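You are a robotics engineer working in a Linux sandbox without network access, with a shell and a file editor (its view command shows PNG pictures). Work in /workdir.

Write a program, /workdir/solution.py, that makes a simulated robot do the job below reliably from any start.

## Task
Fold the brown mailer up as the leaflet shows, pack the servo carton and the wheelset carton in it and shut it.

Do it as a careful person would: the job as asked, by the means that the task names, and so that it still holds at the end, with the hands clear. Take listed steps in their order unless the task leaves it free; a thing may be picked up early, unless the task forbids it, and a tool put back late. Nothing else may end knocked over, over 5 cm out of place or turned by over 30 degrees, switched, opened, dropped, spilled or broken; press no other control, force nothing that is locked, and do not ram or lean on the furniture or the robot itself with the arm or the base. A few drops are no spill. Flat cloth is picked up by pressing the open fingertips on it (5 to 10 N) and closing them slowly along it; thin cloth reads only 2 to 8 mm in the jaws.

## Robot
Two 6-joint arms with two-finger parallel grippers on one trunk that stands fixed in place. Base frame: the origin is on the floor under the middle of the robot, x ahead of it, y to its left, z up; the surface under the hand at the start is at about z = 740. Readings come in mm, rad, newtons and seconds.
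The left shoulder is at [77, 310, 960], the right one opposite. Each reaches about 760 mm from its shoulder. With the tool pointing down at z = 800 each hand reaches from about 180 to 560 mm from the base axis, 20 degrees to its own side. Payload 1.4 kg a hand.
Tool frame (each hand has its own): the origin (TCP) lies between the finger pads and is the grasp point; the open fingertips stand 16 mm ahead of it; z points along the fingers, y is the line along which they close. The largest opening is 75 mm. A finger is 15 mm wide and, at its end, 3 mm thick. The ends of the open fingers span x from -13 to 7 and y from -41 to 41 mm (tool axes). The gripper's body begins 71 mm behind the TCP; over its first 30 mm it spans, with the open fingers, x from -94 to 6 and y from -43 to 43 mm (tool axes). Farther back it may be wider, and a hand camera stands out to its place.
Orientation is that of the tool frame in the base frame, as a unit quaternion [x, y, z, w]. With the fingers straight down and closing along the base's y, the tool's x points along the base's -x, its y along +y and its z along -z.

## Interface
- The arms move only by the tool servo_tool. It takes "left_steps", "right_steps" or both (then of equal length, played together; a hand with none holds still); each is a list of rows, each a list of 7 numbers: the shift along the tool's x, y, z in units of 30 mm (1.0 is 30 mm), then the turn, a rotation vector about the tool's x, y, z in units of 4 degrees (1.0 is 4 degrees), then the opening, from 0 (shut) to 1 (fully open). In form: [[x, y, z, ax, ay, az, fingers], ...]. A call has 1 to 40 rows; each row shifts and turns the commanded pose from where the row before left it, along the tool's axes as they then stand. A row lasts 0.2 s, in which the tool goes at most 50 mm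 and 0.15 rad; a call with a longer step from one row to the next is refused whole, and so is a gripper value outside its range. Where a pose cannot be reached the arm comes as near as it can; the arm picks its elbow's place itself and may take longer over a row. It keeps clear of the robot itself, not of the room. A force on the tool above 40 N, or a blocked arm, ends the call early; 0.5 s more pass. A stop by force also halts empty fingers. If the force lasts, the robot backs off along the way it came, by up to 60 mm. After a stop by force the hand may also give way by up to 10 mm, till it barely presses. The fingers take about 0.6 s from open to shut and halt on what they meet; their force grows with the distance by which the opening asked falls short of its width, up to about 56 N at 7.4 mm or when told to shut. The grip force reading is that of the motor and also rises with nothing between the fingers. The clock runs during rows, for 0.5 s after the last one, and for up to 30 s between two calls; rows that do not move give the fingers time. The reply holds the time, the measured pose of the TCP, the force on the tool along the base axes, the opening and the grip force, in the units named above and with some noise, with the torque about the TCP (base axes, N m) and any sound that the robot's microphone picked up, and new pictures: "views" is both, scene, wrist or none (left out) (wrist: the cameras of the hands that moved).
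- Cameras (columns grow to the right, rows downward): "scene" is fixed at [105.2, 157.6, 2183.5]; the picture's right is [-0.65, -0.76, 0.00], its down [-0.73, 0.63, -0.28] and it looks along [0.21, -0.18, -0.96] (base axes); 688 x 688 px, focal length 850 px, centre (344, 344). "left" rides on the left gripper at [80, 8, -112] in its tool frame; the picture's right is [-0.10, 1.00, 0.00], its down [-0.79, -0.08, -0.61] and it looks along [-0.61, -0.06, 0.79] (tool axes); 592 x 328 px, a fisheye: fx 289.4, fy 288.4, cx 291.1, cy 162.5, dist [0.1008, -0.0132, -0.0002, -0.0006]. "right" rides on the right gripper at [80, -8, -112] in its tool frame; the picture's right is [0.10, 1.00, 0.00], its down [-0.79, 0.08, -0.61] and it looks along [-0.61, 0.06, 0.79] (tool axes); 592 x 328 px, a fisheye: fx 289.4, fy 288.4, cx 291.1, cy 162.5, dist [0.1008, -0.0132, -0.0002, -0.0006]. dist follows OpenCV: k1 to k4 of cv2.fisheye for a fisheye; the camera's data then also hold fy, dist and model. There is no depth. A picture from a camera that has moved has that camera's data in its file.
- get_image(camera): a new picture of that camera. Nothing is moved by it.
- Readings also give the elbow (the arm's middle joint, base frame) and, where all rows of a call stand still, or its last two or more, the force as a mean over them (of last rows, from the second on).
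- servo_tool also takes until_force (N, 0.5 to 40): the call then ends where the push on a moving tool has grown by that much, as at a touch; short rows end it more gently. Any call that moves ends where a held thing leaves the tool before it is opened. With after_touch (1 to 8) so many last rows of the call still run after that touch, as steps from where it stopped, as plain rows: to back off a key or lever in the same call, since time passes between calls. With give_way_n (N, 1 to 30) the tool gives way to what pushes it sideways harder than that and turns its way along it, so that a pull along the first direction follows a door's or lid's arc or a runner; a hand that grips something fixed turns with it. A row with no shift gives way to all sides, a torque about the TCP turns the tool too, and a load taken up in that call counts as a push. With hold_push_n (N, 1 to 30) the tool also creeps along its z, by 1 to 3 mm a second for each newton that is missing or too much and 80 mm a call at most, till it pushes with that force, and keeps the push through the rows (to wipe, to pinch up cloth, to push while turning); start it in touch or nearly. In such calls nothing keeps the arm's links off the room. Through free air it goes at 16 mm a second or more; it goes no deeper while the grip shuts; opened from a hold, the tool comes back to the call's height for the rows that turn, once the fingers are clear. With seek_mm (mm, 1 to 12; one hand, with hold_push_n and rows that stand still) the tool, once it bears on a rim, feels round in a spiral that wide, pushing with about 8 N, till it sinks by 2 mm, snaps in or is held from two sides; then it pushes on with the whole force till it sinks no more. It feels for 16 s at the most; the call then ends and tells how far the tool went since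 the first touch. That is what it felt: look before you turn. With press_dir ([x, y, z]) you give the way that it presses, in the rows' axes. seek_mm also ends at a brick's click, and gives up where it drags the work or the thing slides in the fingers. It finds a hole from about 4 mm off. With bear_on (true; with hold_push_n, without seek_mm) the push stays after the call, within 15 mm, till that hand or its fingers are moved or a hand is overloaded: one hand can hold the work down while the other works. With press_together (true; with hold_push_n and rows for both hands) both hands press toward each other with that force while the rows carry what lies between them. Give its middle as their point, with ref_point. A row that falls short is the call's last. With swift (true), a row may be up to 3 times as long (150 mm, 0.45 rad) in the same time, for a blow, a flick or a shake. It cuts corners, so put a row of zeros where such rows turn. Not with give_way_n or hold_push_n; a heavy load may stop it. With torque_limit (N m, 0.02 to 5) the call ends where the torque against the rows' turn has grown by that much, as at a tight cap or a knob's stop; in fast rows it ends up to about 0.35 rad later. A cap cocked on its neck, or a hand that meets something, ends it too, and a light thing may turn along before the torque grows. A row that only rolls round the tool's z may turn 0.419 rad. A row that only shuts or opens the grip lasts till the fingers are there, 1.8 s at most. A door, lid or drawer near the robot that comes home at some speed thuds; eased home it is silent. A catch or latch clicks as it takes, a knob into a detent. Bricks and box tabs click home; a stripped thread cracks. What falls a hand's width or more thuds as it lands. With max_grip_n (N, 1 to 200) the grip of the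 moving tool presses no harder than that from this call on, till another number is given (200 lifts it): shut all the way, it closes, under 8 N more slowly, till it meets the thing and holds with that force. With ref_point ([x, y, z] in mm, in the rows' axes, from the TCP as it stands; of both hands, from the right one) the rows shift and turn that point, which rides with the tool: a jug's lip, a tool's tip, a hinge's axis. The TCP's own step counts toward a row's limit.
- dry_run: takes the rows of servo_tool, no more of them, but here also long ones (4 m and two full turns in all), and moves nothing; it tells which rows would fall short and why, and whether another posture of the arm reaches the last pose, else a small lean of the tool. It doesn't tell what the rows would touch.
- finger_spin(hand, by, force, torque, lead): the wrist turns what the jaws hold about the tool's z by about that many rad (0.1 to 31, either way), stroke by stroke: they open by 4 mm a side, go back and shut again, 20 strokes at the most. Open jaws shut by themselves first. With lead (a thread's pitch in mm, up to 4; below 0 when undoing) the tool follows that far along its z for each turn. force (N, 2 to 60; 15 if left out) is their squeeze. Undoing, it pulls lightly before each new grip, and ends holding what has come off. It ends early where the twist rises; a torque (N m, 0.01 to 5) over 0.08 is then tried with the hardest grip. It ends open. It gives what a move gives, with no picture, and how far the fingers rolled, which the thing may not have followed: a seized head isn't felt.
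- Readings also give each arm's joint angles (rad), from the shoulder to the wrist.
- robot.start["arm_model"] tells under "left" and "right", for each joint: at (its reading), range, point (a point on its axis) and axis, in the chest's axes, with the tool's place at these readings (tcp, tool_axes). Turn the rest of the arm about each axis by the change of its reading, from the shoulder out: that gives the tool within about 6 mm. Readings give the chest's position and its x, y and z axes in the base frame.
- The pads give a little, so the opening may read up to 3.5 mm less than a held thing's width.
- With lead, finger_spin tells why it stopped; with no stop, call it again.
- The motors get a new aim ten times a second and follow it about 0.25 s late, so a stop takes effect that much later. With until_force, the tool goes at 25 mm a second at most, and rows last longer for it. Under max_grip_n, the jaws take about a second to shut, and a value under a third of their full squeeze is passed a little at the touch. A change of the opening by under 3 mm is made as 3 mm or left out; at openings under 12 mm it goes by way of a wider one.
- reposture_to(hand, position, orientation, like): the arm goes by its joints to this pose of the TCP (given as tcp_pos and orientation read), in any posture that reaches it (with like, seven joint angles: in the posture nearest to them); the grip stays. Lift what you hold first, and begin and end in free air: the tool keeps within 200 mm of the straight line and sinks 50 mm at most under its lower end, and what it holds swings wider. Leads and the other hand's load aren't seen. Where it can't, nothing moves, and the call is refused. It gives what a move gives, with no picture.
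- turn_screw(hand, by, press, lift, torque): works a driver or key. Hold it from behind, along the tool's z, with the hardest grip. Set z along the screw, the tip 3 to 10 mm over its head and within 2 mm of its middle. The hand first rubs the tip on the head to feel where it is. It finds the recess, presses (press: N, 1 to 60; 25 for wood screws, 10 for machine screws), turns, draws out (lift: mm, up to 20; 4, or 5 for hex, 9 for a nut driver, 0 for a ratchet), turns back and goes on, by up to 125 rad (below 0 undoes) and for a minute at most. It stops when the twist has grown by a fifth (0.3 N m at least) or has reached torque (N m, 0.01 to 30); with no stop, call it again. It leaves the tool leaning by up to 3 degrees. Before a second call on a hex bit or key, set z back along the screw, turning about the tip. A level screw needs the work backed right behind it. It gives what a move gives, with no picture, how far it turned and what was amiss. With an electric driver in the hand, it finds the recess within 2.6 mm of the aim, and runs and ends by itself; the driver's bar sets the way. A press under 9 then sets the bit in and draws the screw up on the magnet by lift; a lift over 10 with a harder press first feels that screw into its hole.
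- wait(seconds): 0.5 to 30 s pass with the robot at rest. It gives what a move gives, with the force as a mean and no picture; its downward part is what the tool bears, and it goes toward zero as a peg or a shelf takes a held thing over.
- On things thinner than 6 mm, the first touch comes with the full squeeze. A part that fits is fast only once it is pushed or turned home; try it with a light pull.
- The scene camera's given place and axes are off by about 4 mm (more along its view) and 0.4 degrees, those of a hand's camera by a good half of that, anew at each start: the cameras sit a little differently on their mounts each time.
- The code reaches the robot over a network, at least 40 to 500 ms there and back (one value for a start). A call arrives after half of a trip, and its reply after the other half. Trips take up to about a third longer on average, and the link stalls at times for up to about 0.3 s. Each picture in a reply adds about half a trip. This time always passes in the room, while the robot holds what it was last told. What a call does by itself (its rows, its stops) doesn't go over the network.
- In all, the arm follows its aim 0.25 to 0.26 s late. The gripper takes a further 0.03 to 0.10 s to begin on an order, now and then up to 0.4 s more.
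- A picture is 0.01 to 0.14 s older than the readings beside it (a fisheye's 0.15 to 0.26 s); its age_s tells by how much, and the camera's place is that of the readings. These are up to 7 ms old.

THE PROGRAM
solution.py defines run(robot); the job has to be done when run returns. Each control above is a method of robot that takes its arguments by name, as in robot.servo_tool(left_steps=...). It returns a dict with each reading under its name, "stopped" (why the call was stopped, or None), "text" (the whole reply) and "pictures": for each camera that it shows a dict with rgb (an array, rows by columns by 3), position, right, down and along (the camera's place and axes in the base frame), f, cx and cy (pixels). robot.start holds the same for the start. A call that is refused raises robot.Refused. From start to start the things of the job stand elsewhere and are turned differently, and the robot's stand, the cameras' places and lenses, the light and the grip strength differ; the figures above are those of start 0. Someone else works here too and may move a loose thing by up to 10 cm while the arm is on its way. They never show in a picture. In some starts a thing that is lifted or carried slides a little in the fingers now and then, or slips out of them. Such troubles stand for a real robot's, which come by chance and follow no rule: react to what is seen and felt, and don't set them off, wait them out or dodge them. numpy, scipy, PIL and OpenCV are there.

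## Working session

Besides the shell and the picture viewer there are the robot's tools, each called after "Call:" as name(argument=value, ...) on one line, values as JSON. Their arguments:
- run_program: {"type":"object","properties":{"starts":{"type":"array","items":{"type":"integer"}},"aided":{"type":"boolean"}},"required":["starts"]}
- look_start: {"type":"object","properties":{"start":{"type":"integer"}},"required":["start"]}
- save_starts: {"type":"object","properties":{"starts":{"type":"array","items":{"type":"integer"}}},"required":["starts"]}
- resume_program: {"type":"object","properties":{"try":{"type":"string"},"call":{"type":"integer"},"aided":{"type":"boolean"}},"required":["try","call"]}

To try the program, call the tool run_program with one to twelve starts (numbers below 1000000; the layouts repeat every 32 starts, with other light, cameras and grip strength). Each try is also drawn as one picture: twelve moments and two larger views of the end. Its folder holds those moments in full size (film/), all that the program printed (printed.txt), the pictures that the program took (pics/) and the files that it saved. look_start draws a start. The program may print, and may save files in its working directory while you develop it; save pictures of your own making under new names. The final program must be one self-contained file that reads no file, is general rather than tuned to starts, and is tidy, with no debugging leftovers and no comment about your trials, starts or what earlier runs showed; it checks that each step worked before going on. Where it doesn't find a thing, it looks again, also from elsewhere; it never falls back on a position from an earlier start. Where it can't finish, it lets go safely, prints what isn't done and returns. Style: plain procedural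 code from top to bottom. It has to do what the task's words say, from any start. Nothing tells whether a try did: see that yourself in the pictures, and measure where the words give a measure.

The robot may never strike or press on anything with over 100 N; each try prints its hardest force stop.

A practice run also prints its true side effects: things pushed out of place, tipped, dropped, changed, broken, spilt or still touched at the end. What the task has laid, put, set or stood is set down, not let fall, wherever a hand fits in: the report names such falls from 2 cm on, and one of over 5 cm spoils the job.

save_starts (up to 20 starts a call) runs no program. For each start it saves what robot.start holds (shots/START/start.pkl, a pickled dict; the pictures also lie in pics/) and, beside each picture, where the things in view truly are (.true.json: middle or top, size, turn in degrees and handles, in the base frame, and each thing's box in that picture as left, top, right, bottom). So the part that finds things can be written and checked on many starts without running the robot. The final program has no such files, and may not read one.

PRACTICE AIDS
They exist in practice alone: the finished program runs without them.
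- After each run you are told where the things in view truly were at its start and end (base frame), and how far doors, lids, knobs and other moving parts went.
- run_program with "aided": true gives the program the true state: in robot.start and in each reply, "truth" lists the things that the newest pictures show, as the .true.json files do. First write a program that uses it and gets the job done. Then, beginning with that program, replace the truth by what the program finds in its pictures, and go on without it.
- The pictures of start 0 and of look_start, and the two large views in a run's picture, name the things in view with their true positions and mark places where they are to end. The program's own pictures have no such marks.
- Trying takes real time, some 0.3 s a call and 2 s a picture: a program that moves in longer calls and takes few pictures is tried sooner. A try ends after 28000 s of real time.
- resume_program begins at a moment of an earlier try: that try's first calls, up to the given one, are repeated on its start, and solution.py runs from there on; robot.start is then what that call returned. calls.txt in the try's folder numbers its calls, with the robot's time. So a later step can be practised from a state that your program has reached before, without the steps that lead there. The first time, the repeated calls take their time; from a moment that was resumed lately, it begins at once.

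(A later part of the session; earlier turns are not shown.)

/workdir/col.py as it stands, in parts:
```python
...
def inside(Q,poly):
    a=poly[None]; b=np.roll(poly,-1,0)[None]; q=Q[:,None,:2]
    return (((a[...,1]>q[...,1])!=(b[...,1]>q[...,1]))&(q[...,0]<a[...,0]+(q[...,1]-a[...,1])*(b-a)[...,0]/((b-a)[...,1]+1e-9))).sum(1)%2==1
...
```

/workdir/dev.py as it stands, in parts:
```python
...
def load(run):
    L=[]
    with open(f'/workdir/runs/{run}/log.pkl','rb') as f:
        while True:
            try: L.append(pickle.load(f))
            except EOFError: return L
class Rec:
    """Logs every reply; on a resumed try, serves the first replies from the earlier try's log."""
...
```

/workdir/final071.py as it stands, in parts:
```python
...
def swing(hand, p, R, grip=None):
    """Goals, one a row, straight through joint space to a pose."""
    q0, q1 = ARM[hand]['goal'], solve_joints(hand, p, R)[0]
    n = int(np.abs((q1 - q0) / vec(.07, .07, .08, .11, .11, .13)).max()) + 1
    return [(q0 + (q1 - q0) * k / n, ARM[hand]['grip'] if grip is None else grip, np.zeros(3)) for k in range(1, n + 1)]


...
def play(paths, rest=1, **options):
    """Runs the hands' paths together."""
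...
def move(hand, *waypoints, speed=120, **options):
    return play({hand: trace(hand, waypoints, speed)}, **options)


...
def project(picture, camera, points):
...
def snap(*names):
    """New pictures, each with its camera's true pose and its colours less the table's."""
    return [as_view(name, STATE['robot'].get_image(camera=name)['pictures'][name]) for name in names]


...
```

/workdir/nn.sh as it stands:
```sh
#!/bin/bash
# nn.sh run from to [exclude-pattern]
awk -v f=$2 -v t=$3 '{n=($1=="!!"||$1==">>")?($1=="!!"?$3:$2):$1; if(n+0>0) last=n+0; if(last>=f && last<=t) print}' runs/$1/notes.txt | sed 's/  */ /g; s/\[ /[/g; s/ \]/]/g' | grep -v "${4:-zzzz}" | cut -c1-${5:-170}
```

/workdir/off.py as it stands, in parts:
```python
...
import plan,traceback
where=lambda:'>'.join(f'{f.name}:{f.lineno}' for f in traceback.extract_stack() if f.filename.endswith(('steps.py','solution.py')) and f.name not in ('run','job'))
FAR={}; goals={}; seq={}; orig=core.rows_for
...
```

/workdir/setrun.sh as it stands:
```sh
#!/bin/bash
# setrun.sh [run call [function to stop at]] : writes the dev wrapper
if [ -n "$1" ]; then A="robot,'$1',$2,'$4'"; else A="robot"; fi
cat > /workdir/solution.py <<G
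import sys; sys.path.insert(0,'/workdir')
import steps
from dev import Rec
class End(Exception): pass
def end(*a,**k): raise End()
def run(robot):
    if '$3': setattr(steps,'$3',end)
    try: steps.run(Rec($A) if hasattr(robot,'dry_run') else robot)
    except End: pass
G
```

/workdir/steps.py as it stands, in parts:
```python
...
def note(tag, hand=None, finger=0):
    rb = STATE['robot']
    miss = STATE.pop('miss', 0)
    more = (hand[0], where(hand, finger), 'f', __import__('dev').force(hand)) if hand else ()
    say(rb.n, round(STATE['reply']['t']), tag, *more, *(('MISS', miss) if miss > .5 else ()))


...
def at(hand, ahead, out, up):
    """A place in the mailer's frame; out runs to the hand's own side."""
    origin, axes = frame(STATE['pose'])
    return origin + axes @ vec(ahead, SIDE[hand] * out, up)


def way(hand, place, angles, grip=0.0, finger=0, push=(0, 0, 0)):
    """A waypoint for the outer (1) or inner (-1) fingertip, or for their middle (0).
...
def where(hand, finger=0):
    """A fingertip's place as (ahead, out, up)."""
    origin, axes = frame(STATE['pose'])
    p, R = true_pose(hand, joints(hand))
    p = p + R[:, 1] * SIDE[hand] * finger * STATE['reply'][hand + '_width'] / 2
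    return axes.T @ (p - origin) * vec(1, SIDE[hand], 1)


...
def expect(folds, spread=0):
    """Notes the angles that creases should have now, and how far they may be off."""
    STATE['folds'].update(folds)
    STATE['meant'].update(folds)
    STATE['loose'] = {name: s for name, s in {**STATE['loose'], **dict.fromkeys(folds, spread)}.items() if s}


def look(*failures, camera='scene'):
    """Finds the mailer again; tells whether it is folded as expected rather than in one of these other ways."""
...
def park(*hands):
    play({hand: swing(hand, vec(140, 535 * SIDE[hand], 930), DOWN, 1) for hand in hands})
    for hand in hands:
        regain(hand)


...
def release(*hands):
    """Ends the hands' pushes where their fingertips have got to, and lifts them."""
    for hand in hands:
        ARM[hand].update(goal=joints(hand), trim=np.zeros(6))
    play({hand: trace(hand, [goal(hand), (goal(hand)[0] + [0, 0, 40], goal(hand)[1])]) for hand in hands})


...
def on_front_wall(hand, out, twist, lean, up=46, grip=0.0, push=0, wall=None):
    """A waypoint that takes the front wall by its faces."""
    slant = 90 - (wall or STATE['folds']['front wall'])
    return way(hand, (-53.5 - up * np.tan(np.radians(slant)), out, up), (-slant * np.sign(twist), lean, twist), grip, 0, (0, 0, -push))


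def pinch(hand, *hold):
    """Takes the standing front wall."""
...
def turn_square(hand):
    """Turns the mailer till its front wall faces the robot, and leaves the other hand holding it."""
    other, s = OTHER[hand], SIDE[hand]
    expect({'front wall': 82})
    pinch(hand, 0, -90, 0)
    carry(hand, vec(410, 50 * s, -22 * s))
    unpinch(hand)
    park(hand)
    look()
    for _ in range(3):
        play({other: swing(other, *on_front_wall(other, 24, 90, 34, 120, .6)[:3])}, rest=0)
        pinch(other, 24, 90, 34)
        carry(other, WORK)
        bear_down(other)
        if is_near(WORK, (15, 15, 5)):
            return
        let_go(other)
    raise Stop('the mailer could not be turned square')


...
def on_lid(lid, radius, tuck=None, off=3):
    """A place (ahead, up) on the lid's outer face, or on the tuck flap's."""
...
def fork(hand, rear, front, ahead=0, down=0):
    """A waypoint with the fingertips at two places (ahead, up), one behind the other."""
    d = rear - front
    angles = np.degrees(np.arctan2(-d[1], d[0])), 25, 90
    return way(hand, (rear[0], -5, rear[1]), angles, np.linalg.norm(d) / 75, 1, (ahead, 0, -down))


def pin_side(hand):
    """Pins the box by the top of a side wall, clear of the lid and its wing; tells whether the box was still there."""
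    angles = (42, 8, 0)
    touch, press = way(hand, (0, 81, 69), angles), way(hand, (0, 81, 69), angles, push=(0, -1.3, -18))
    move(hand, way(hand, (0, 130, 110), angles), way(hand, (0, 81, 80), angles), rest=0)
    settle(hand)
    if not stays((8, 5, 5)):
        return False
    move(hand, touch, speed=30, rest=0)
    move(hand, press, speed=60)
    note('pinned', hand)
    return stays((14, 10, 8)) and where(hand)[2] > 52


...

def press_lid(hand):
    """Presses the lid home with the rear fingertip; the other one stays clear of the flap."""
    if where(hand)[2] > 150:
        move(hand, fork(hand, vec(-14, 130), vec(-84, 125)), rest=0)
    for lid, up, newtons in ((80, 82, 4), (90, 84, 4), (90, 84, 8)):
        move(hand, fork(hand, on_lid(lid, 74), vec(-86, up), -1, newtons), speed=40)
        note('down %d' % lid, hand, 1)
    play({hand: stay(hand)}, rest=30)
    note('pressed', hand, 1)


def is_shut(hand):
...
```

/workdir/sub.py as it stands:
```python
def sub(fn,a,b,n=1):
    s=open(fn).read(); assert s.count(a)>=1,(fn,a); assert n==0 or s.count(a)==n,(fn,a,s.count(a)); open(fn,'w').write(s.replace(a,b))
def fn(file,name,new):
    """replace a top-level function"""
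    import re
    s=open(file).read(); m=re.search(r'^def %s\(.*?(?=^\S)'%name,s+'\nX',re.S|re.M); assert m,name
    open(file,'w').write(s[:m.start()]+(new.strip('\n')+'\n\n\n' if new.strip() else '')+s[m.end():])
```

View /workdir/v/a.png

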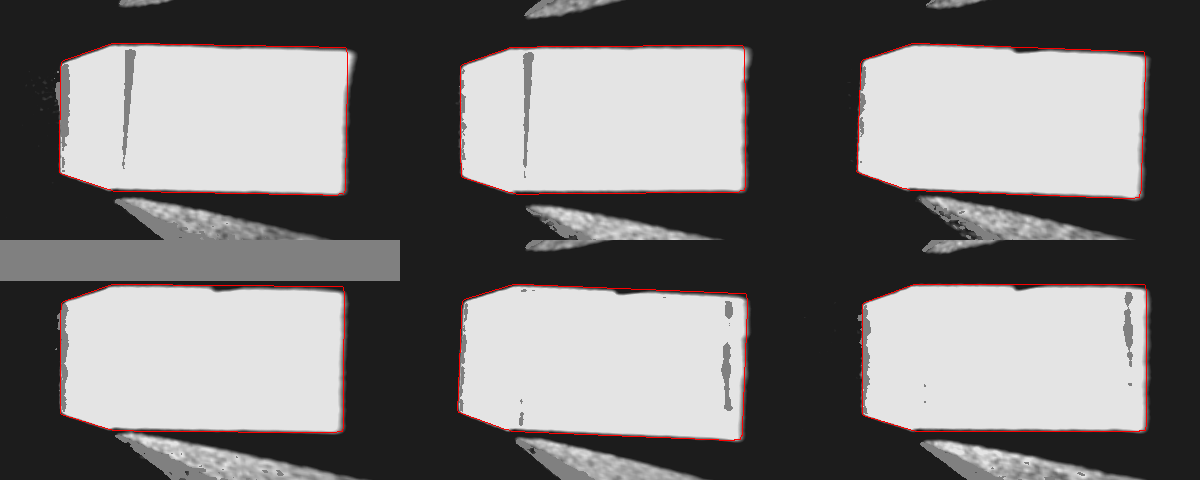

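```bash
cd /workdir && cp steps.py steps072.py && python3 - <<'E'
from sub import *
fn('steps.py','press_lid','''def press_lid(hand):
    """Presses the lid home with the rear fingertip, in the end without the other hand, which may be in the lid's way."""
    if where(hand)[2] > 150:
        move(hand, fork(hand, vec(-14, 130), vec(-84, 125)), rest=0)
    for lid, up in ((80, 82), (90, 84)):
        move(hand, fork(hand, on_lid(lid, 74), vec(-86, up), -1, 4), speed=40)
        note('down %d' % lid, hand, 1)
    release(OTHER[hand])
    move(hand, fork(hand, on_lid(91, 74), vec(-86, 84), -1, 8), speed=40, rest=30)
    note('pressed', hand, 1)
''')
fn('steps.py','is_shut','''def lid_gap(hand):
    """How far the lid's front edge stands up, seen from low down at the side."""
    move(hand, way(hand, (0, 130, 95), (0, 30, 90), 1), rest=3)
    (view,), tops = snap(hand), []
    for ahead in (-44, -36, 30, 40):
        uv = project(view['picture'], view['camera'], np.array([at(hand, ahead, -77, up) for up in np.arange(60, 100, .25)]))
        table = map_coordinates(view['tones'][..., 0], uv.T[::-1], order=1) < .12
        tops.append(np.flatnonzero(~table).max(initial=0) / 4)
    note('gap %s' % np.round(tops, 1).tolist(), hand)
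    return np.mean(tops[:2]) - np.mean(tops[2:])


def is_shut(hand):
    """Checks from above and from the side that the lid is down with its flaps inside."""
    STATE['loose'] = {}
    expect({'lid': 90, 'tuck flap': 90, 'left lid wing': 90, 'right lid wing': 90})
    if not look({'lid': 54, 'tuck flap': 60}, {'lid': 25, 'tuck flap': 65}):
        return False
    play({hand: swing(hand, *way(hand, (0, 160, 170), (0, 8, 90), 1)[:3])}, rest=3)
    shut = look({'lid': 75}, {'lid': 60}, camera=hand) and lid_gap(hand) < 3
    park(hand)
    return shut
''')
sub('steps.py',"touch, press = way(hand, (0, 81, 69), angles), way(hand, (0, 81, 69), angles, push=(0, -1.3, -18))","touch, press = way(hand, (0, 82, 69), angles), way(hand, (0, 82, 69), angles, push=(0, -1.3, -18))")
sub('steps.py',"way(hand, (0, 81, 80), angles)","way(hand, (0, 82, 80), angles)")
sub('steps.py',"*on_front_wall(other, 24, 90, 34, 120, .6)[:3]","*on_front_wall(other, 50, 90, 34, 120, .6)[:3]")
sub('steps.py',"pinch(other, 24, 90, 34)","pinch(other, 50, 90, 34)")
E
./setrun.sh; python3 off.py 395,34,-73 - 417,0,0 2>&1 | grep "REACH\|BODY\|GAP\|STOP\|Done\|Error" | head -20; cat setx.sh; cat x2.py | head -30
```

```text
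Done: the mailer is folded, packed and shut.
#!/bin/bash
# setx.sh module run call
cat > /workdir/solution.py <<G
import sys; sys.path.insert(0,'/workdir')
import steps, $1
from dev import Rec
def run(robot):
    try: steps.run(Rec(robot,'$2',$3,'${4:-both}'))
    except $1.End: pass
G
import steps, steps063, importlib, types
from steps import *
class End(Exception): pass
# old code up to the resume point, new code after it
for n in ('lock_side','pin_side'):
    setattr(steps,n,getattr(steps063,n))
old=steps.is_shut
def is_shut(hand):
    note('shut? %s'%old(hand)); raise End()
steps.is_shut=is_shut
```

```bash
cd /workdir && python3 - <<'E'
from sub import *
sub('steps.py','''        table = map_coordinates(view['tones'][..., 0], uv.T[::-1], order=1) < .12
        tops.append(np.flatnonzero(~table).max(initial=0) / 4)
''','''        red, _, light = (map_coordinates(layer, uv.T[::-1], order=1) for layer in view['tones'].transpose(2, 0, 1))
        tops.append(np.argmax(np.r_[(red < .12) & (light > -1.3), True]) / 4)
''')
E
cat > x3.py <<'E'
import steps, steps072
from steps import *
class End(BaseException): pass
def both(n, upto):
    old, new = getattr(steps072, n), getattr(steps, n)
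    setattr(steps, n, lambda *a, **k: (old if STATE['robot'].n < upto else new)(*a, **k))
for n in ('press_lid','pin_side','turn_square'): both(n, 522)
E
cat > solution.py <<'G'
import sys; sys.path.insert(0,'/workdir')
import steps, x3
from dev import Rec
def run(robot):
    steps.run(Rec(robot,'072_start1',526,False))
G
```

```text
(no output)
```

Call:
resume_program(try="072_start1", call=526, aided=true)

```text
start 1: the program ran to its end; ended at 1277 s after 28 calls; force stops 0; side effects: none; picture: runs/073_start1/film.png
truly, at the start (base frame, mm): brown mailer middle [382.0, -14.0, 741.0], turned -117.0 degrees; servo carton middle [351.0, 222.0, 750.0], turned -100.0 degrees; brown mailer inside top [385.0, -16.0, 743.0], turned -117.0 degrees; wheelset carton middle [403.0, -405.0, 749.0], turned 73.0 degrees; brown mailer front wall middle [305.0, 25.0, 741.0], turned to 0.0 degrees (shut 90.0, open 0.0); brown mailer left front ear middle [356.0, 121.0, 741.0], turned to -0.0 degrees (shut 90.0, open 0.0); brown mailer right inner wall middle [293.0, -185.0, 741.0], turned to 0.0 degrees (shut 90.0, open 0.0); brown mailer right front ear middle [256.0, -72.0, 741.0], turned to -0.0 degrees (shut 90.0, open 0.0); brown mailer right wall top middle [310.0, -154.0, 741.0], turned to 0.0 degrees (shut 90.0, open 0.0); brown mailer right outer wall middle [326.0, -122.0, 741.0], turned to -0.0 degrees (shut 90.0, open 0.0); brown mailer left outer wall middle [437.0, 93.0, 741.0], turned to -0.0 degrees (shut 90.0, open 0.0); brown mailer right back ear middle [407.0, -150.0, 741.0], turned to 0.0 degrees (shut 90.0, open 0.0); brown mailer left wall top middle [454.0, 125.0, 741.0], turned to 0.0 degrees (shut 90.0, open 0.0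); brown mailer back wall middle [459.0, -54.0, 741.0], turned to -0.0 degrees (shut 90.0, open 0.0); brown mailer left inner wall middle [470.0, 156.0, 741.0], turned to 0.0 degrees (shut 90.0, open 0.0); brown mailer left back ear middle [507.0, 43.0, 741.0], turned to 0.0 degrees (shut 90.0, open 0.0)
truly, at the end (base frame, mm): brown mailer middle [424.0, 5.0, 741.0], turned -91.0 degrees; servo carton middle [425.0, 34.0, 753.0], turned 0.0 degrees; brown mailer inside top [428.0, 5.0, 743.0], turned -91.0 degrees; wheelset carton middle [422.0, -20.0, 752.0], turned -1.0 degrees
truly, parts that move: brown mailer front wall turns from 90 (shut) to 0 (open) degrees: 0 at the start, 0 to 136.9 on the way, 89.4 at the end; brown mailer left front ear turns from 90 (shut) to 0 (open) degrees: -0 at the start, -4.2 to 154.1 on the way, 89.5 at the end; brown mailer right inner wall turns from 90 (shut) to 0 (open) degrees: 0 at the start, 0 to 116.8 on the way, 91.2 at the end; brown mailer right front ear turns from 90 (shut) to 0 (open) degrees: -0 at the start, -4.2 to 148.8 on the way, 89.5 at the end; brown mailer right wall top turns from 90 (shut) to 0 (open) degrees: 0 at the start, 0 to 89.5 on the way, 88.1 at the end; brown mailer right outer wall turns from 90 (shut) to 0 (open) degrees: -0 at the start, -0 to 90.4 on the way, 89.6 at the end; brown mailer left outer wall turns from 90 (shut) to 0 (open) degrees: -0 at the start, -0.2 to 90.4 on the way, 89.6 at the end; brown mailer right back ear turns from 90 (shut) to 0 (open) degrees: 0 at the start, -0.8 to 155.5 on the way, 89.5 at the end
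Done: the mailer is folded, packed and shut.
```

```bash
cd /workdir && ./nn.sh 073_start1 520 700 zzzz 250; grep -c "cache" runs/073_start1/notes.txt; python3 sheet.py 073_start1 526 700 r 2
```

```text
520 1158 shut r [-62. -2.6 141.6] f [-0.2 -0.1 0.1]
524 look [417.8 -0.5 -1.1] err [-6.2 -3.5 -0.1] cost -22665 wrong 0 [384, 384] | 
526 look [416.7 -1.8 -1.1] err [-7.3 -4.8 -0.1] cost -37752 wrong 41 [-10, 72] | BW=91.0 FW=89.5 LIW=85.4 LLW=92.6 LOW=89.6 LWT=95.0 lid=83.3 RBE=89.5 RIW=91.2 RLW=94.2 ROW=89.6 RWT=88.2 TF=95.8
528 1205 gap [17.0, 16.0, 10.0, 10.5] r [-2.8 130.3 92.9] f [-0.2 0.7 2.9]
530 look [417.9 -0.6 -1.7] err [-6.1 -3.6 -0.7] cost -22584 wrong 0 [] | 
536 look [417.9 -0.6 -1.1] err [-6.1 -3.6 -0.1] cost -22623 wrong 0 [] | BW=91.0 FW=89.5 LBE=89.5 LFE=89.5 LIW=85.4 LLW=92.6 LOW=89.6 LWT=95.0 lid=83.3 RLW=94.2 RWT=88.2 TF=95.8
538 1228 pinned l [-1.5 83.9 60.8] f [-0.9 0.4 -14.9]
539 look [417.9 -0.6 -1.1] err [-6.1 -3.6 -0.1] cost -22405 wrong 0 [] | BW=91.0 FW=89.5 LBE=89.5 LFE=89.5 LIW=85.4 LLW=92.6 LOW=89.6 LWT=94.9 lid=83.3 RLW=94.2 RWT=88.2 TF=95.8
541 1234 down 80 r [-34.9 6.2 68.] f [-0. 0. 0.1]
542 1236 down 90 r [-34. 4.5 63.3] f [0.3 -0.3 -0.9]
544 1246 pressed r [-34.8 3.9 62.4] f [0.4 -0.4 -5.4]
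545 1250 shut r [-64.2 -2.9 139.6] f [-0.1 0.3 0.1]
549 look [418.7 1.6 -1.2] err [-5.3 -3.4 -0.2] cost -22586 wrong 0 [381, 366] | 
551 look [418. -0.5 -1.1] err [-6. -5.5 -0.1] cost -37773 wrong 2 [25, 124] | BW=91.0 FW=89.4 LLW=92.5 LWT=93.1 lid=91.5 RBE=89.5 RFE=89.5 RIW=91.2 RLW=94.1 ROW=89.6 RWT=88.1 TF=88.1
553 1271 gap [9.5, 9.8, 9.8, 9.8] r [-3.1 131.5 93.8] f [0.2 -0.1 0.5]
0
```

View /workdir/v/a.png

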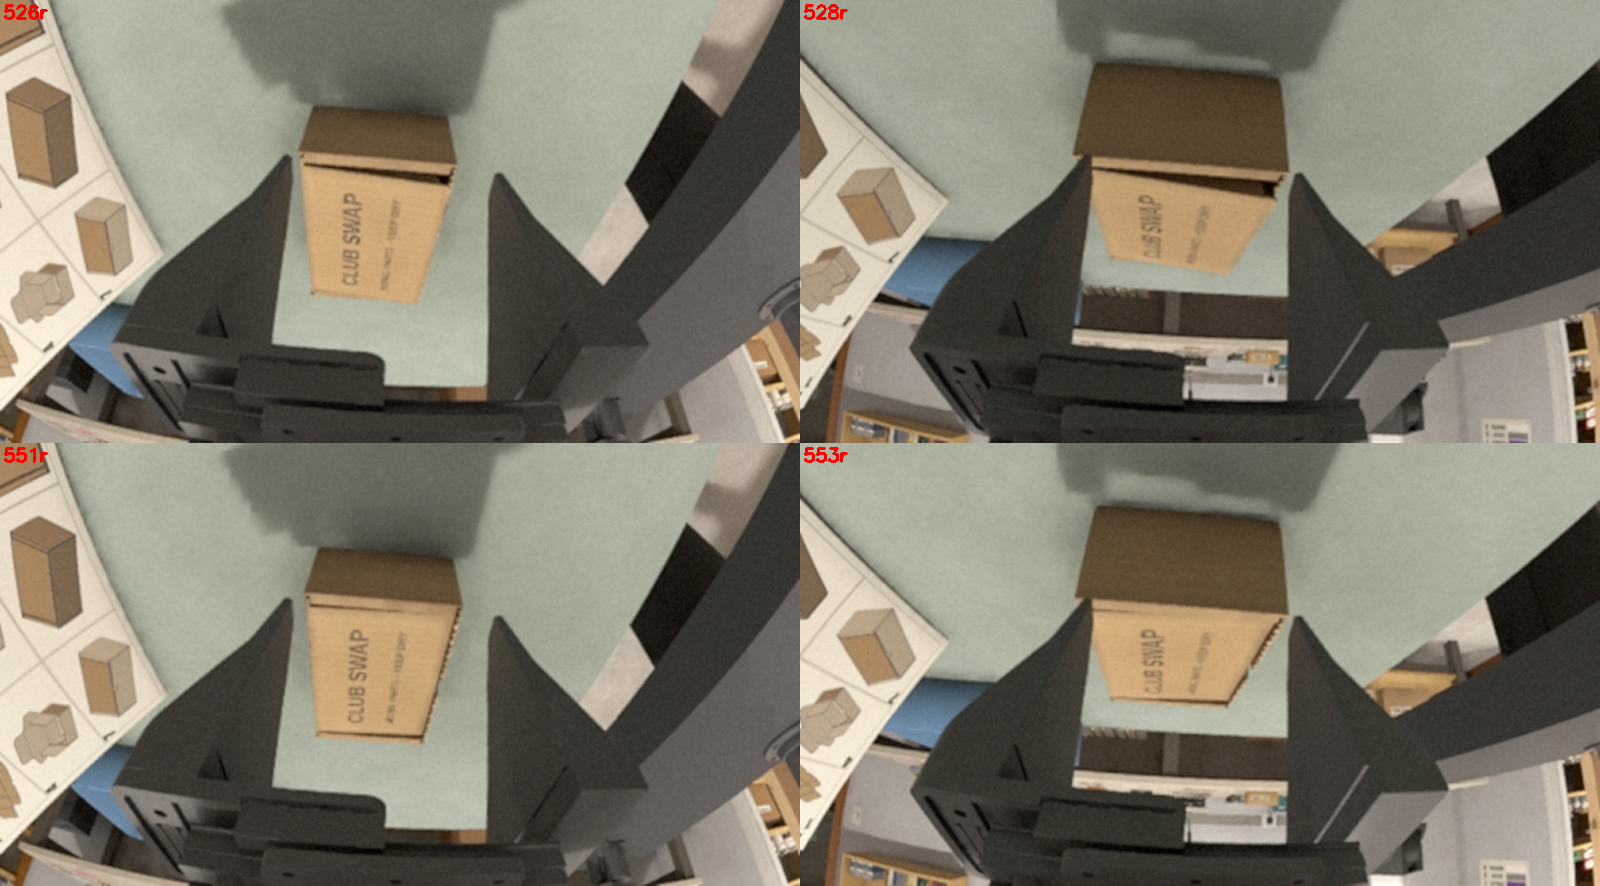

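```bash
cd /workdir && python3 - <<'E'
import dev, numpy as np
L=dev.load('073_start1')
for n in list(range(514,521))+list(range(529,547)):
    name,kw,r=L[n]
    print(n,name,{k:(len(v),round(v[-1][6],2)) if 'steps' in k else v for k,v in kw.items()},np.round(r.get('right_tcp_pos')),r.get('right_width'),r.get('right_grip_force'),np.round(r.get('right_joint angles'),2).tolist())
E
grep -n "down\|MISS" runs/073_start1/notes.txt | tail -5; grep -n "def fork" -A5 steps.py
```

```text
514 servo_tool {'left_steps': (3, 0.0)} [383.   4. 847.] 37.2 0.1 [0.77, 0.46, 0.0, 1.84, 0.35, 1.45, -0.7]
515 servo_tool {'right_steps': (2, 0.5)} [382.   4. 847.] 37.5 0.3 [0.77, 0.46, 0.0, 1.84, 0.35, 1.45, -0.7]
516 servo_tool {'right_steps': (5, 0.9)} [372.   6. 841.] 67.5 1.5 [0.74, 0.53, 0.0, 1.72, 0.52, 1.32, -0.68]
517 servo_tool {'right_steps': (5, 0.9)} [375.   4. 840.] 67.5 0.2 [0.68, 0.68, 0.0, 1.48, 0.79, 1.16, -0.71]
518 servo_tool {'right_steps': (4, 0.9)} [375.   5. 839.] 67.2 0.1 [0.68, 0.68, 0.0, 1.48, 0.79, 1.16, -0.71]
519 servo_tool {'right_steps': (31, 0.9)} [375.   5. 838.] 67.2 0.1 [0.68, 0.68, 0.0, 1.48, 0.79, 1.16, -0.71]
520 servo_tool {'right_steps': (14, 0.95)} [357.   7. 903.] 71.2 0.0 [0.7, 0.59, 0.0, 1.38, 1.0, 1.13, -0.69]
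529 servo_tool {'right_steps': (22, 1.0)} [ 143. -546.  953.] 75.0 0.0 [-1.08, -0.01, 0.0, 1.95, 1.16, 1.61, -1.0]
271:516 1144 down 80 r [-11.9  -0.6  79.5] f [-2.7  0.1 -0.8]
272:517 1145 down 90 r [-12.1  -0.6  72.1] f [-1.9 -1.1 -3.9]
273:518 1147 down 90 r [-12.8  -0.1  70.8] f [-1.8 -1.1 -7.8]
283:541 1234 down 80 r [-34.9   6.2  68. ] f [-0.   0.   0.1]
284:542 1236 down 90 r [-34.    4.5  63.3] f [ 0.3 -0.3 -0.9]
833:def fork(hand, rear, front, ahead=0, down=0):
834-    """A waypoint with the fingertips at two places (ahead, up), one behind the other."""
835-    d = rear - front
836-    angles = np.degrees(np.arctan2(-d[1], d[0])), 25, 90
837-    return way(hand, (rear[0], -5, rear[1]), angles, np.linalg.norm(d) / 75, 1, (ahead, 0, -down))
838-AttributeError: 'NoneType' object has no attribute 'rint'

The above exception was the direct cause of the following exception:

Traceback (most recent call last):
  File "<stdin>", line 5, in <module>
TypeError: loop of ufunc does not support argument 0 of type NoneType which has no callable rint method
```

```bash
cd /workdir && python3 - <<'E' 2>&1 | tail -20
import dev, numpy as np
L=dev.load('073_start1')
for n in range(531,547):
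    name,kw,r=L[n]
    if name=='servo_tool': print(n,{k:(len(v),round(v[-1][6],2)) if 'steps' in k else v for k,v in kw.items()},np.round(r.get('right_tcp_pos')),r.get('right_width'),r.get('right_grip_force'),np.round(r.get('right_joint angles'),2).tolist())
E
```

```text
531 {'left_steps': (18, 0.0), 'right_steps': (18, 0.0)} [ 428. -209.  955.] 0.0 41.5 [0.13, 0.13, 0.0, 1.83, 0.83, 1.06, -1.33]
532 {'left_steps': (7, 0.0)} [ 430. -208.  956.] 0.0 41.1 [0.13, 0.13, 0.0, 1.83, 0.82, 1.06, -1.33]
533 {'left_steps': (2, 0.0)} [ 430. -208.  956.] 0.0 41.6 [0.13, 0.13, 0.0, 1.83, 0.82, 1.06, -1.33]
534 {'left_steps': (2, 0.0)} [ 430. -208.  956.] 0.0 41.4 [0.13, 0.13, 0.0, 1.83, 0.82, 1.06, -1.33]
535 {'left_steps': (2, 0.0)} [ 430. -208.  956.] 0.0 41.0 [0.13, 0.13, 0.0, 1.83, 0.82, 1.06, -1.33]
537 {'left_steps': (2, 0.0)} [ 430. -207.  956.] 0.0 41.4 [0.13, 0.13, 0.0, 1.83, 0.82, 1.06, -1.33]
538 {'left_steps': (9, 0.0)} [ 431. -207.  957.] 0.0 41.0 [0.13, 0.13, 0.0, 1.83, 0.82, 1.06, -1.33]
540 {'right_steps': (10, 0.94)} [361.   7. 888.] 70.0 0.1 [0.77, 0.42, 0.0, 1.7, 0.62, 1.33, -0.7]
541 {'right_steps': (7, 0.9)} [350.  -0. 832.] 67.0 0.0 [0.75, 0.54, 0.0, 1.74, 0.58, 1.28, -0.68]
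542 {'right_steps': (5, 0.9)} [354.  -1. 832.] 66.8 0.0 [0.69, 0.68, 0.0, 1.51, 0.83, 1.13, -0.71]
543 {'left_steps': (7, 0.0)} [354.   1. 832.] 66.8 0.0 [0.69, 0.69, 0.0, 1.5, 0.83, 1.12, -0.71]
544 {'right_steps': (33, 0.9)} [354.   0. 832.] 66.5 0.1 [0.68, 0.7, 0.0, 1.48, 0.86, 1.12, -0.72]
545 {'right_steps': (14, 0.95)} [354.   7. 902.] 71.8 0.1 [0.69, 0.6, 0.0, 1.37, 1.02, 1.11, -0.7]
546 {'left_steps': (4, 0.0)} [352.   8. 904.] 71.8 0.1 [0.7, 0.6, 0.0, 1.36, 1.03, 1.11, -0.7]
```

```bash
cd /workdir && ./setrun.sh && cat > sm.sh <<'E'
#!/bin/bash
# sm.sh run : summary of a batch
for d in runs/$1_start*; do f=$d/notes.txt; echo "=== $d $(tail -1 $d/printed.txt | cut -c1-120) t=$(tail -1 $d/calls.txt | cut -d' ' -f2)"
grep "STOP\|!!\|regain" $f | grep -v "held thing left" | cut -c1-170 | head -6
grep " look " $f | tail -1 | sed 's/.*|//' | cut -c1-200; grep " gap " $f | cut -c1-60; grep " lid 55" $f | sed 's/  */ /g' | cut -c1-60
echo "palm $(grep -c 'palm 12' $f) pinched $(grep -c pinched $f) astride $(grep -c astride $f) edges $(grep -c ' edge ' $f) clamped $(grep -c clamped $f) took $(grep -c took $f) flaps $(grep -c 'flap polar' $f) pinned $(grep -c ' pinned' $f) squeezed $(grep -c squeezed $f) cal $(grep -c '^cal' $f)"
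grep ">>" $f | grep -v "heard: click, click'" | cut -c1-130 | head -8; done
E
chmod +x sm.sh
```

```text
(no output)
```

Call:
run_program(starts=[9,10,12,14,15,16], aided=true)

```text
start 9: the program ran to its end; ended at 1041 s after 538 calls; force stops 0; side effects: none; picture: runs/074_start9/film.png
truly, at the start (base frame, mm): brown mailer middle [364.0, -66.0, 741.0], turned -133.0 degrees; servo carton middle [371.0, 270.0, 750.0], turned -106.0 degrees; brown mailer inside top [367.0, -68.0, 743.0], turned -133.0 degrees; wheelset carton middle [403.0, -418.0, 749.0], turned 85.0 degrees; brown mailer right back ear middle [351.0, -203.0, 741.0], turned to 0.0 degrees (shut 90.0, open 0.0); brown mailer left front ear middle [377.0, 72.0, 741.0], turned to -0.0 degrees (shut 90.0, open 0.0); brown mailer right outer wall middle [281.0, -154.0, 741.0], turned to -0.0 degrees (shut 90.0, open 0.0); brown mailer right wall top middle [256.0, -180.0, 741.0], turned to 0.0 degrees (shut 90.0, open 0.0); brown mailer front wall middle [301.0, -7.0, 741.0], turned to 0.0 degrees (shut 90.0, open 0.0); brown mailer right lid wing middle [419.0, -257.0, 741.0], turned to 0.0 degrees (shut 90.0, open 0.0); brown mailer right inner wall middle [232.0, -205.0, 741.0], turned to 0.0 degrees (shut 90.0, open 0.0); brown mailer back wall middle [427.0, -125.0, 741.0], turned to -0.0 degrees (shut 90.0, open 0.0); brown mailer left outer wall middle [447.0, 22.0, 741.0], turned to -0.0 degrees (shut 90.0, open 0.0); brown mailer left wall top middle [471.0, 49.0, 741.0], turned to 0.0 degrees (shut 90.0, open 0.0); brown mailer lid middle [489.0, -183.0, 741.0], turned to -0.0 degrees (shut 90.0, open 0.0); brown mailer right front ear middle [227.0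, -86.0, 741.0], turned to -0.0 degrees (shut 90.0, open 0.0)
truly, at the end (base frame, mm): brown mailer middle [418.0, 1.0, 741.0], turned -92.0 degrees; servo carton middle [422.0, 28.0, 753.0], turned 179.0 degrees
truly, parts that move: brown mailer right back ear turns from 90 (shut) to 0 (open) degrees: 0 at the start, -0.8 to 152.4 on the way, 89.5 at the end; brown mailer left front ear turns from 90 (shut) to 0 (open) degrees: -0 at the start, -6.9 to 151.6 on the way, 89.5 at the end; brown mailer right outer wall turns from 90 (shut) to 0 (open) degrees: -0 at the start, -0 to 90.4 on the way, 89.6 at the end; brown mailer right wall top turns from 90 (shut) to 0 (open) degrees: 0 at the start, 0 to 88.8 on the way, 87.5 at the end; brown mailer front wall turns from 90 (shut) to 0 (open) degrees: 0 at the start, -0.1 to 138.3 on the way, 89.3 at the end; brown mailer right lid wing turns from 90 (shut) to 0 (open) degrees: 0 at the start, 0 to 161.8 on the way, 95.4 at the end; brown mailer right inner wall turns from 90 (shut) to 0 (open) degrees: 0 at the start, 0 to 120.9 on the way, 91.9 at the end; brown mailer back wall turns from 90 (shut) to 0 (open) degrees: -0 at the start, -0 to 138.7 on the way, 91 at the end
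Done: the mailer is folded, packed and shut.

start 10: the program ran to its end; ended at 1097 s after 552 calls; force stops 0; side effects: none; picture: runs/074_start10/film.png
truly, at the start (base frame, mm): brown mailer middle [396.0, -86.0, 741.0], turned -64.0 degrees; servo carton middle [446.0, 223.0, 750.0], turned -5.0 degrees; brown mailer inside top [399.0, -84.0, 743.0], turned -64.0 degrees; wheelset carton middle [441.0, -359.0, 749.0], turned 142.0 degrees; brown mailer left wall top middle [327.0, 55.0, 741.0], turned to 0.0 degrees (shut 90.0, open 0.0); brown mailer left inner wall middle [311.0, 87.0, 741.0], turned to 0.0 degrees (shut 90.0, open 0.0); brown mailer left front ear middle [271.0, -25.0, 741.0], turned to -0.0 degrees (shut 90.0, open 0.0); brown mailer left outer wall middle [342.0, 23.0, 741.0], turned to -0.0 degrees (shut 90.0, open 0.0); brown mailer right front ear middle [367.0, -221.0, 741.0], turned to -0.0 degrees (shut 90.0, open 0.0); brown mailer left back ear middle [424.0, 49.0, 741.0], turned to 0.0 degrees (shut 90.0, open 0.0); brown mailer front wall middle [318.0, -124.0, 741.0], turned to 0.0 degrees (shut 90.0, open 0.0); brown mailer right outer wall middle [449.0, -195.0, 741.0], turned to -0.0 degrees (shut 90.0, open 0.0); brown mailer right wall top middle [464.0, -227.0, 741.0], turned to 0.0 degrees (shut 90.0, open 0.0); brown mailer right inner wall middle [480.0, -258.0, 741.0], turned to 0.0 degrees (shut 90.0, open 0.0); brown mailer back wall middle [473.0, -48.0, 741.0], turned to -0.0 degrees (shut 90.0, open 0.0); brown mailer left lid wing middle [505.0, 80.0, 741.0], turned to 0.0 degrees (shut 90.0, open 0.0)
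truly, at the end (base frame, mm): brown mailer middle [422.0, -1.0, 741.0], turned -89.0 degrees; servo carton middle [426.0, 25.0, 753.0], turned 2.0 degrees
truly, parts that move: brown mailer left wall top turns from 90 (shut) to 0 (open) degrees: 0 at the start, 0 to 87.5 on the way, 86.1 at the end; brown mailer left inner wall turns from 90 (shut) to 0 (open) degrees: 0 at the start, 0 to 122.3 on the way, 93.2 at the end; brown mailer left front ear turns from 90 (shut) to 0 (open) degrees: -0 at the start, -4.1 to 149.2 on the way, 89.5 at the end; brown mailer left outer wall turns from 90 (shut) to 0 (open) degrees: -0 at the start, -0 to 90.4 on the way, 89.6 at the end; brown mailer right front ear turns from 90 (shut) to 0 (open) degrees: -0 at the start, -4.1 to 151.8 on the way, 89.5 at the end; brown mailer left back ear turns from 90 (shut) to 0 (open) degrees: 0 at the start, -0.9 to 151.2 on the way, 89.5 at the end; brown mailer front wall turns from 90 (shut) to 0 (open) degrees: 0 at the start, 0 to 136.8 on the way, 89.3 at the end; brown mailer right outer wall turns from 90 (shut) to 0 (open) degrees: -0 at the start, -0 to 90.4 on the way, 89.6 at the end
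Done: the mailer is folded, packed and shut.

start 12: the program ran to its end; ended at 1146 s after 612 calls; force stops 1, the hardest at 49 N; side effects: none; picture: runs/074_start12/film.png
truly, at the start (base frame, mm): brown mailer middle [447.0, -134.0, 741.0], turned -71.0 degrees; servo carton middle [408.0, 255.0, 750.0], turned 43.0 degrees; brown mailer inside top [451.0, -133.0, 743.0], turned -71.0 degrees; wheelset carton middle [438.0, -392.0, 749.0], turned 144.0 degrees; brown mailer left inner wall middle [385.0, 48.0, 741.0], turned to 0.0 degrees (shut 90.0, open 0.0); brown mailer left wall top middle [396.0, 14.0, 741.0], turned to 0.0 degrees (shut 90.0, open 0.0); brown mailer left outer wall middle [408.0, -20.0, 741.0], turned to -0.0 degrees (shut 90.0, open 0.0); brown mailer left front ear middle [331.0, -59.0, 741.0], turned to -0.0 degrees (shut 90.0, open 0.0); brown mailer right front ear middle [401.0, -265.0, 741.0], turned to -0.0 degrees (shut 90.0, open 0.0); brown mailer front wall middle [365.0, -162.0, 741.0], turned to 0.0 degrees (shut 90.0, open 0.0); brown mailer left back ear middle [492.0, -4.0, 741.0], turned to 0.0 degrees (shut 90.0, open 0.0); brown mailer right outer wall middle [486.0, -249.0, 741.0], turned to -0.0 degrees (shut 90.0, open 0.0); brown mailer right wall top middle [497.0, -283.0, 741.0], turned to 0.0 degrees (shut 90.0, open 0.0); brown mailer right inner wall middle [509.0, -316.0, 741.0], turned to 0.0 degrees (shut 90.0, open 0.0); brown mailer left lid wing middle [577.0, 17.0, 741.0], turned to 0.0 degrees (shut 90.0, open 0.0); brown mailer back wall middle [529.0, -106.0, 741.0], turned to -0.0 degrees (shut 90.0, open 0.0)
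truly, at the end (base frame, mm): brown mailer middle [419.0, -1.0, 741.0], turned -90.0 degrees; servo carton middle [416.0, 25.0, 753.0], turned 1.0 degrees; brown mailer inside top [423.0, -1.0, 743.0], turned -90.0 degrees; wheelset carton middle [425.0, -35.0, 752.0], turned 179.0 degrees
truly, parts that move: brown mailer left inner wall turns from 90 (shut) to 0 (open) degrees: 0 at the start, 0 to 122.5 on the way, 92.7 at the end; brown mailer left wall top turns from 90 (shut) to 0 (open) degrees: 0 at the start, 0 to 88.2 on the way, 86.7 at the end; brown mailer left outer wall turns from 90 (shut) to 0 (open) degrees: -0 at the start, -0 to 90.4 on the way, 89.6 at the end; brown mailer left front ear turns from 90 (shut) to 0 (open) degrees: -0 at the start, -9.1 to 155.2 on the way, 89.5 at the end; brown mailer right front ear turns from 90 (shut) to 0 (open) degrees: -0 at the start, -9.1 to 153.9 on the way, 89.5 at the end; brown mailer front wall turns from 90 (shut) to 0 (open) degrees: 0 at the start, 0 to 139.3 on the way, 90.1 at the end; brown mailer left back ear turns from 90 (shut) to 0 (open) degrees: 0 at the start, -0.8 to 152.5 on the way, 89.5 at the end; brown mailer right outer wall turns from 90 (shut) to 0 (open) degrees: -0 at the start, -0 to 90.4 on the way, 89.6 at the end
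Stopped, because the right lid wing does not stay in. Not done: the lid is not shut.

start 14: the program ran to its end; ended at 1050 s after 526 calls; force stops 0; side effects: none; picture: runs/074_start14/film.png
truly, at the start (base frame, mm): brown mailer middle [409.0, -73.0, 741.0], turned -67.0 degrees; servo carton middle [427.0, 277.0, 750.0], turned -175.0 degrees; brown mailer inside top [413.0, -71.0, 743.0], turned -67.0 degrees; wheelset carton middle [406.0, -415.0, 749.0], turned -91.0 degrees; brown mailer right front ear middle [373.0, -206.0, 741.0], turned to -0.0 degrees (shut 90.0, open 0.0); brown mailer front wall middle [330.0, -106.0, 741.0], turned to 0.0 degrees (shut 90.0, open 0.0); brown mailer right outer wall middle [456.0, -185.0, 741.0], turned to -0.0 degrees (shut 90.0, open 0.0); brown mailer right wall top middle [470.0, -218.0, 741.0], turned to 0.0 degrees (shut 90.0, open 0.0); brown mailer right inner wall middle [484.0, -250.0, 741.0], turned to 0.0 degrees (shut 90.0, open 0.0); brown mailer left front ear middle [288.0, -6.0, 741.0], turned to -0.0 degrees (shut 90.0, open 0.0); brown mailer right back ear middle [530.0, -140.0, 741.0], turned to 0.0 degrees (shut 90.0, open 0.0); brown mailer back wall middle [489.0, -39.0, 741.0], turned to -0.0 degrees (shut 90.0, open 0.0); brown mailer left outer wall middle [362.0, 38.0, 741.0], turned to -0.0 degrees (shut 90.0, open 0.0); brown mailer left wall top middle [348.0, 72.0, 741.0], turned to 0.0 degrees (shut 90.0, open 0.0); brown mailer right lid wing middle [606.0, -99.0, 741.0], turned to 0.0 degrees (shut 90.0, open 0.0); brown mailer left back ear middle [445.0, 60.0, 741.0], turned to 0.0 degrees (shut 90.0, open 0.0)
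truly, at the end (base frame, mm): brown mailer middle [408.0, 9.0, 741.0], turned -92.0 degrees; servo carton middle [407.0, 36.0, 753.0], turned 178.0 degrees
truly, parts that move: brown mailer right front ear turns from 90 (shut) to 0 (open) degrees: -0 at the start, -7.3 to 151.9 on the way, 89.5 at the end; brown mailer front wall turns from 90 (shut) to 0 (open) degrees: 0 at the start, -0.1 to 138.5 on the way, 89.3 at the end; brown mailer right outer wall turns from 90 (shut) to 0 (open) degrees: -0 at the start, -0 to 90.4 on the way, 89.6 at the end; brown mailer right wall top turns from 90 (shut) to 0 (open) degrees: 0 at the start, -0.2 to 98.9 on the way, 89.4 at the end; brown mailer right inner wall turns from 90 (shut) to 0 (open) degrees: 0 at the start, 0 to 108.2 on the way, 90 at the end; brown mailer left front ear turns from 90 (shut) to 0 (open) degrees: -0 at the start, -7.3 to 151.8 on the way, 89.5 at the end; brown mailer right back ear turns from 90 (shut) to 0 (open) degrees: 0 at the start, -5 to 161.6 on the way, 89.5 at the end; brown mailer back wall turns from 90 (shut) to 0 (open) degrees: -0 at the start, -0 to 138.1 on the way, 91 at the end
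Done: the mailer is folded, packed and shut.

start 15: the program ran to its end; ended at 967 s after 536 calls; force stops 1, the hardest at 40 N; side effects: none; picture: runs/074_start15/film.png
truly, at the start (base frame, mm): brown mailer middle [466.0, -48.0, 741.0], turned -102.0 degrees; servo carton middle [497.0, 254.0, 750.0], turned 159.0 degrees; brown mailer inside top [470.0, -49.0, 743.0], turned -102.0 degrees; wheelset carton middle [537.0, -374.0, 749.0], turned 172.0 degrees; brown mailer left front ear middle [407.0, 76.0, 741.0], turned to -0.0 degrees (shut 90.0, open 0.0); brown mailer front wall middle [382.0, -30.0, 741.0], turned to 0.0 degrees (shut 90.0, open 0.0); brown mailer left outer wall middle [492.0, 70.0, 741.0], turned to -0.0 degrees (shut 90.0, open 0.0); brown mailer left wall top middle [500.0, 105.0, 741.0], turned to 0.0 degrees (shut 90.0, open 0.0); brown mailer left inner wall middle [508.0, 139.0, 741.0], turned to 0.0 degrees (shut 90.0, open 0.0); brown mailer right front ear middle [360.0, -136.0, 741.0], turned to -0.0 degrees (shut 90.0, open 0.0); brown mailer left back ear middle [573.0, 40.0, 741.0], turned to 0.0 degrees (shut 90.0, open 0.0); brown mailer back wall middle [551.0, -67.0, 741.0], turned to -0.0 degrees (shut 90.0, open 0.0); brown mailer right outer wall middle [440.0, -167.0, 741.0], turned to -0.0 degrees (shut 90.0, open 0.0); brown mailer right inner wall middle [425.0, -236.0, 741.0], turned to 0.0 degrees (shut 90.0, open 0.0); brown mailer right wall top middle [433.0, -202.0, 741.0], turned to 0.0 degrees (shut 90.0, open 0.0); brown mailer right back ear middle [526.0, -173.0, 741.0], turned to 0.0 degrees (shut 90.0, open 0.0)
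truly, at the end (base frame, mm): brown mailer middle [426.0, -4.0, 741.0], turned -94.0 degrees; servo carton middle [432.0, 28.0, 753.0], turned 177.0 degrees; brown mailer inside top [430.0, -4.0, 743.0], turned -94.0 degrees; wheelset carton middle [420.0, -30.0, 752.0], turned 174.0 degrees
truly, parts that move: brown mailer left front ear turns from 90 (shut) to 0 (open) degrees: -0 at the start, -4.5 to 148.8 on the way, 89.5 at the end; brown mailer front wall turns from 90 (shut) to 0 (open) degrees: 0 at the start, 0 to 137 on the way, 90.6 at the end; brown mailer left outer wall turns from 90 (shut) to 0 (open) degrees: -0 at the start, -0 to 90.4 on the way, 89.6 at the end; brown mailer left wall top turns from 90 (shut) to 0 (open) degrees: 0 at the start, -0.1 to 98.6 on the way, 89.2 at the end; brown mailer left inner wall turns from 90 (shut) to 0 (open) degrees: 0 at the start, 0 to 107.5 on the way, 90.1 at the end; brown mailer right front ear turns from 90 (shut) to 0 (open) degrees: -0 at the start, -4.5 to 151.3 on the way, 89.5 at the end; brown mailer left back ear turns from 90 (shut) to 0 (open) degrees: 0 at the start, -5.1 to 167.1 on the way, 89.5 at the end; brown mailer back wall turns from 90 (shut) to 0 (open) degrees: -0 at the start, -0 to 138.2 on the way, 89.3 at the end
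Stopped, because the left lid wing does not stay in. Not done: the lid is not shut.

start 16: the program ran to its end; ended at 1254 s after 545 calls; force stops 0; side effects: none; picture: runs/074_start16/film.png
truly, at the start (base frame, mm): brown mailer middle [442.0, 102.0, 741.0], turned -66.0 degrees; servo carton middle [467.0, 382.0, 750.0], turned 46.0 degrees; brown mailer inside top [446.0, 103.0, 743.0], turned -66.0 degrees; wheelset carton middle [400.0, -220.0, 749.0], turned -111.0 degrees; brown mailer front wall middle [364.0, 67.0, 741.0], turned to 0.0 degrees (shut 90.0, open 0.0); brown mailer right front ear middle [409.0, -32.0, 741.0], turned to -0.0 degrees (shut 90.0, open 0.0); brown mailer left front ear middle [320.0, 166.0, 741.0], turned to -0.0 degrees (shut 90.0, open 0.0); brown mailer right outer wall middle [492.0, -9.0, 741.0], turned to -0.0 degrees (shut 90.0, open 0.0); brown mailer right wall top middle [506.0, -41.0, 741.0], turned to 0.0 degrees (shut 90.0, open 0.0); brown mailer right inner wall middle [521.0, -73.0, 741.0], turned to 0.0 degrees (shut 90.0, open 0.0); brown mailer left outer wall middle [393.0, 212.0, 741.0], turned to -0.0 degrees (shut 90.0, open 0.0); brown mailer left wall top middle [378.0, 245.0, 741.0], turned to 0.0 degrees (shut 90.0, open 0.0); brown mailer left inner wall middle [364.0, 277.0, 741.0], turned to 0.0 degrees (shut 90.0, open 0.0); brown mailer back wall middle [521.0, 137.0, 741.0], turned to -0.0 degrees (shut 90.0, open 0.0); brown mailer right back ear middle [564.0, 37.0, 741.0], turned to 0.0 degrees (shut 90.0, open 0.0); brown mailer left back ear middle [475.0, 236.0, 741.0], turned to 0.0 degrees (shut 90.0, open 0.0)
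truly, at the end (base frame, mm): brown mailer middle [411.0, 5.0, 741.0], turned -88.0 degrees; servo carton middle [406.0, 32.0, 753.0], turned 3.0 degrees
truly, parts that move: brown mailer front wall turns from 90 (shut) to 0 (open) degrees: 0 at the start, 0 to 136.6 on the way, 89.3 at the end; brown mailer right front ear turns from 90 (shut) to 0 (open) degrees: -0 at the start, -3.9 to 151.8 on the way, 89.5 at the end; brown mailer left front ear turns from 90 (shut) to 0 (open) degrees: -0 at the start, -3.9 to 158.9 on the way, 89.5 at the end; brown mailer right outer wall turns from 90 (shut) to 0 (open) degrees: -0 at the start, -0 to 90.4 on the way, 89.6 at the end; brown mailer right wall top turns from 90 (shut) to 0 (open) degrees: 0 at the start, -0.3 to 98 on the way, 88.7 at the end; brown mailer right inner wall turns from 90 (shut) to 0 (open) degrees: 0 at the start, 0 to 106.5 on the way, 90.7 at the end; brown mailer left outer wall turns from 90 (shut) to 0 (open) degrees: -0 at the start, -0 to 90.5 on the way, 89.6 at the end; brown mailer left wall top turns from 90 (shut) to 0 (open) degrees: 0 at the start, 0 to 88.4 on the way, 86.9 at the end
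Done: the mailer is folded, packed and shut.
```

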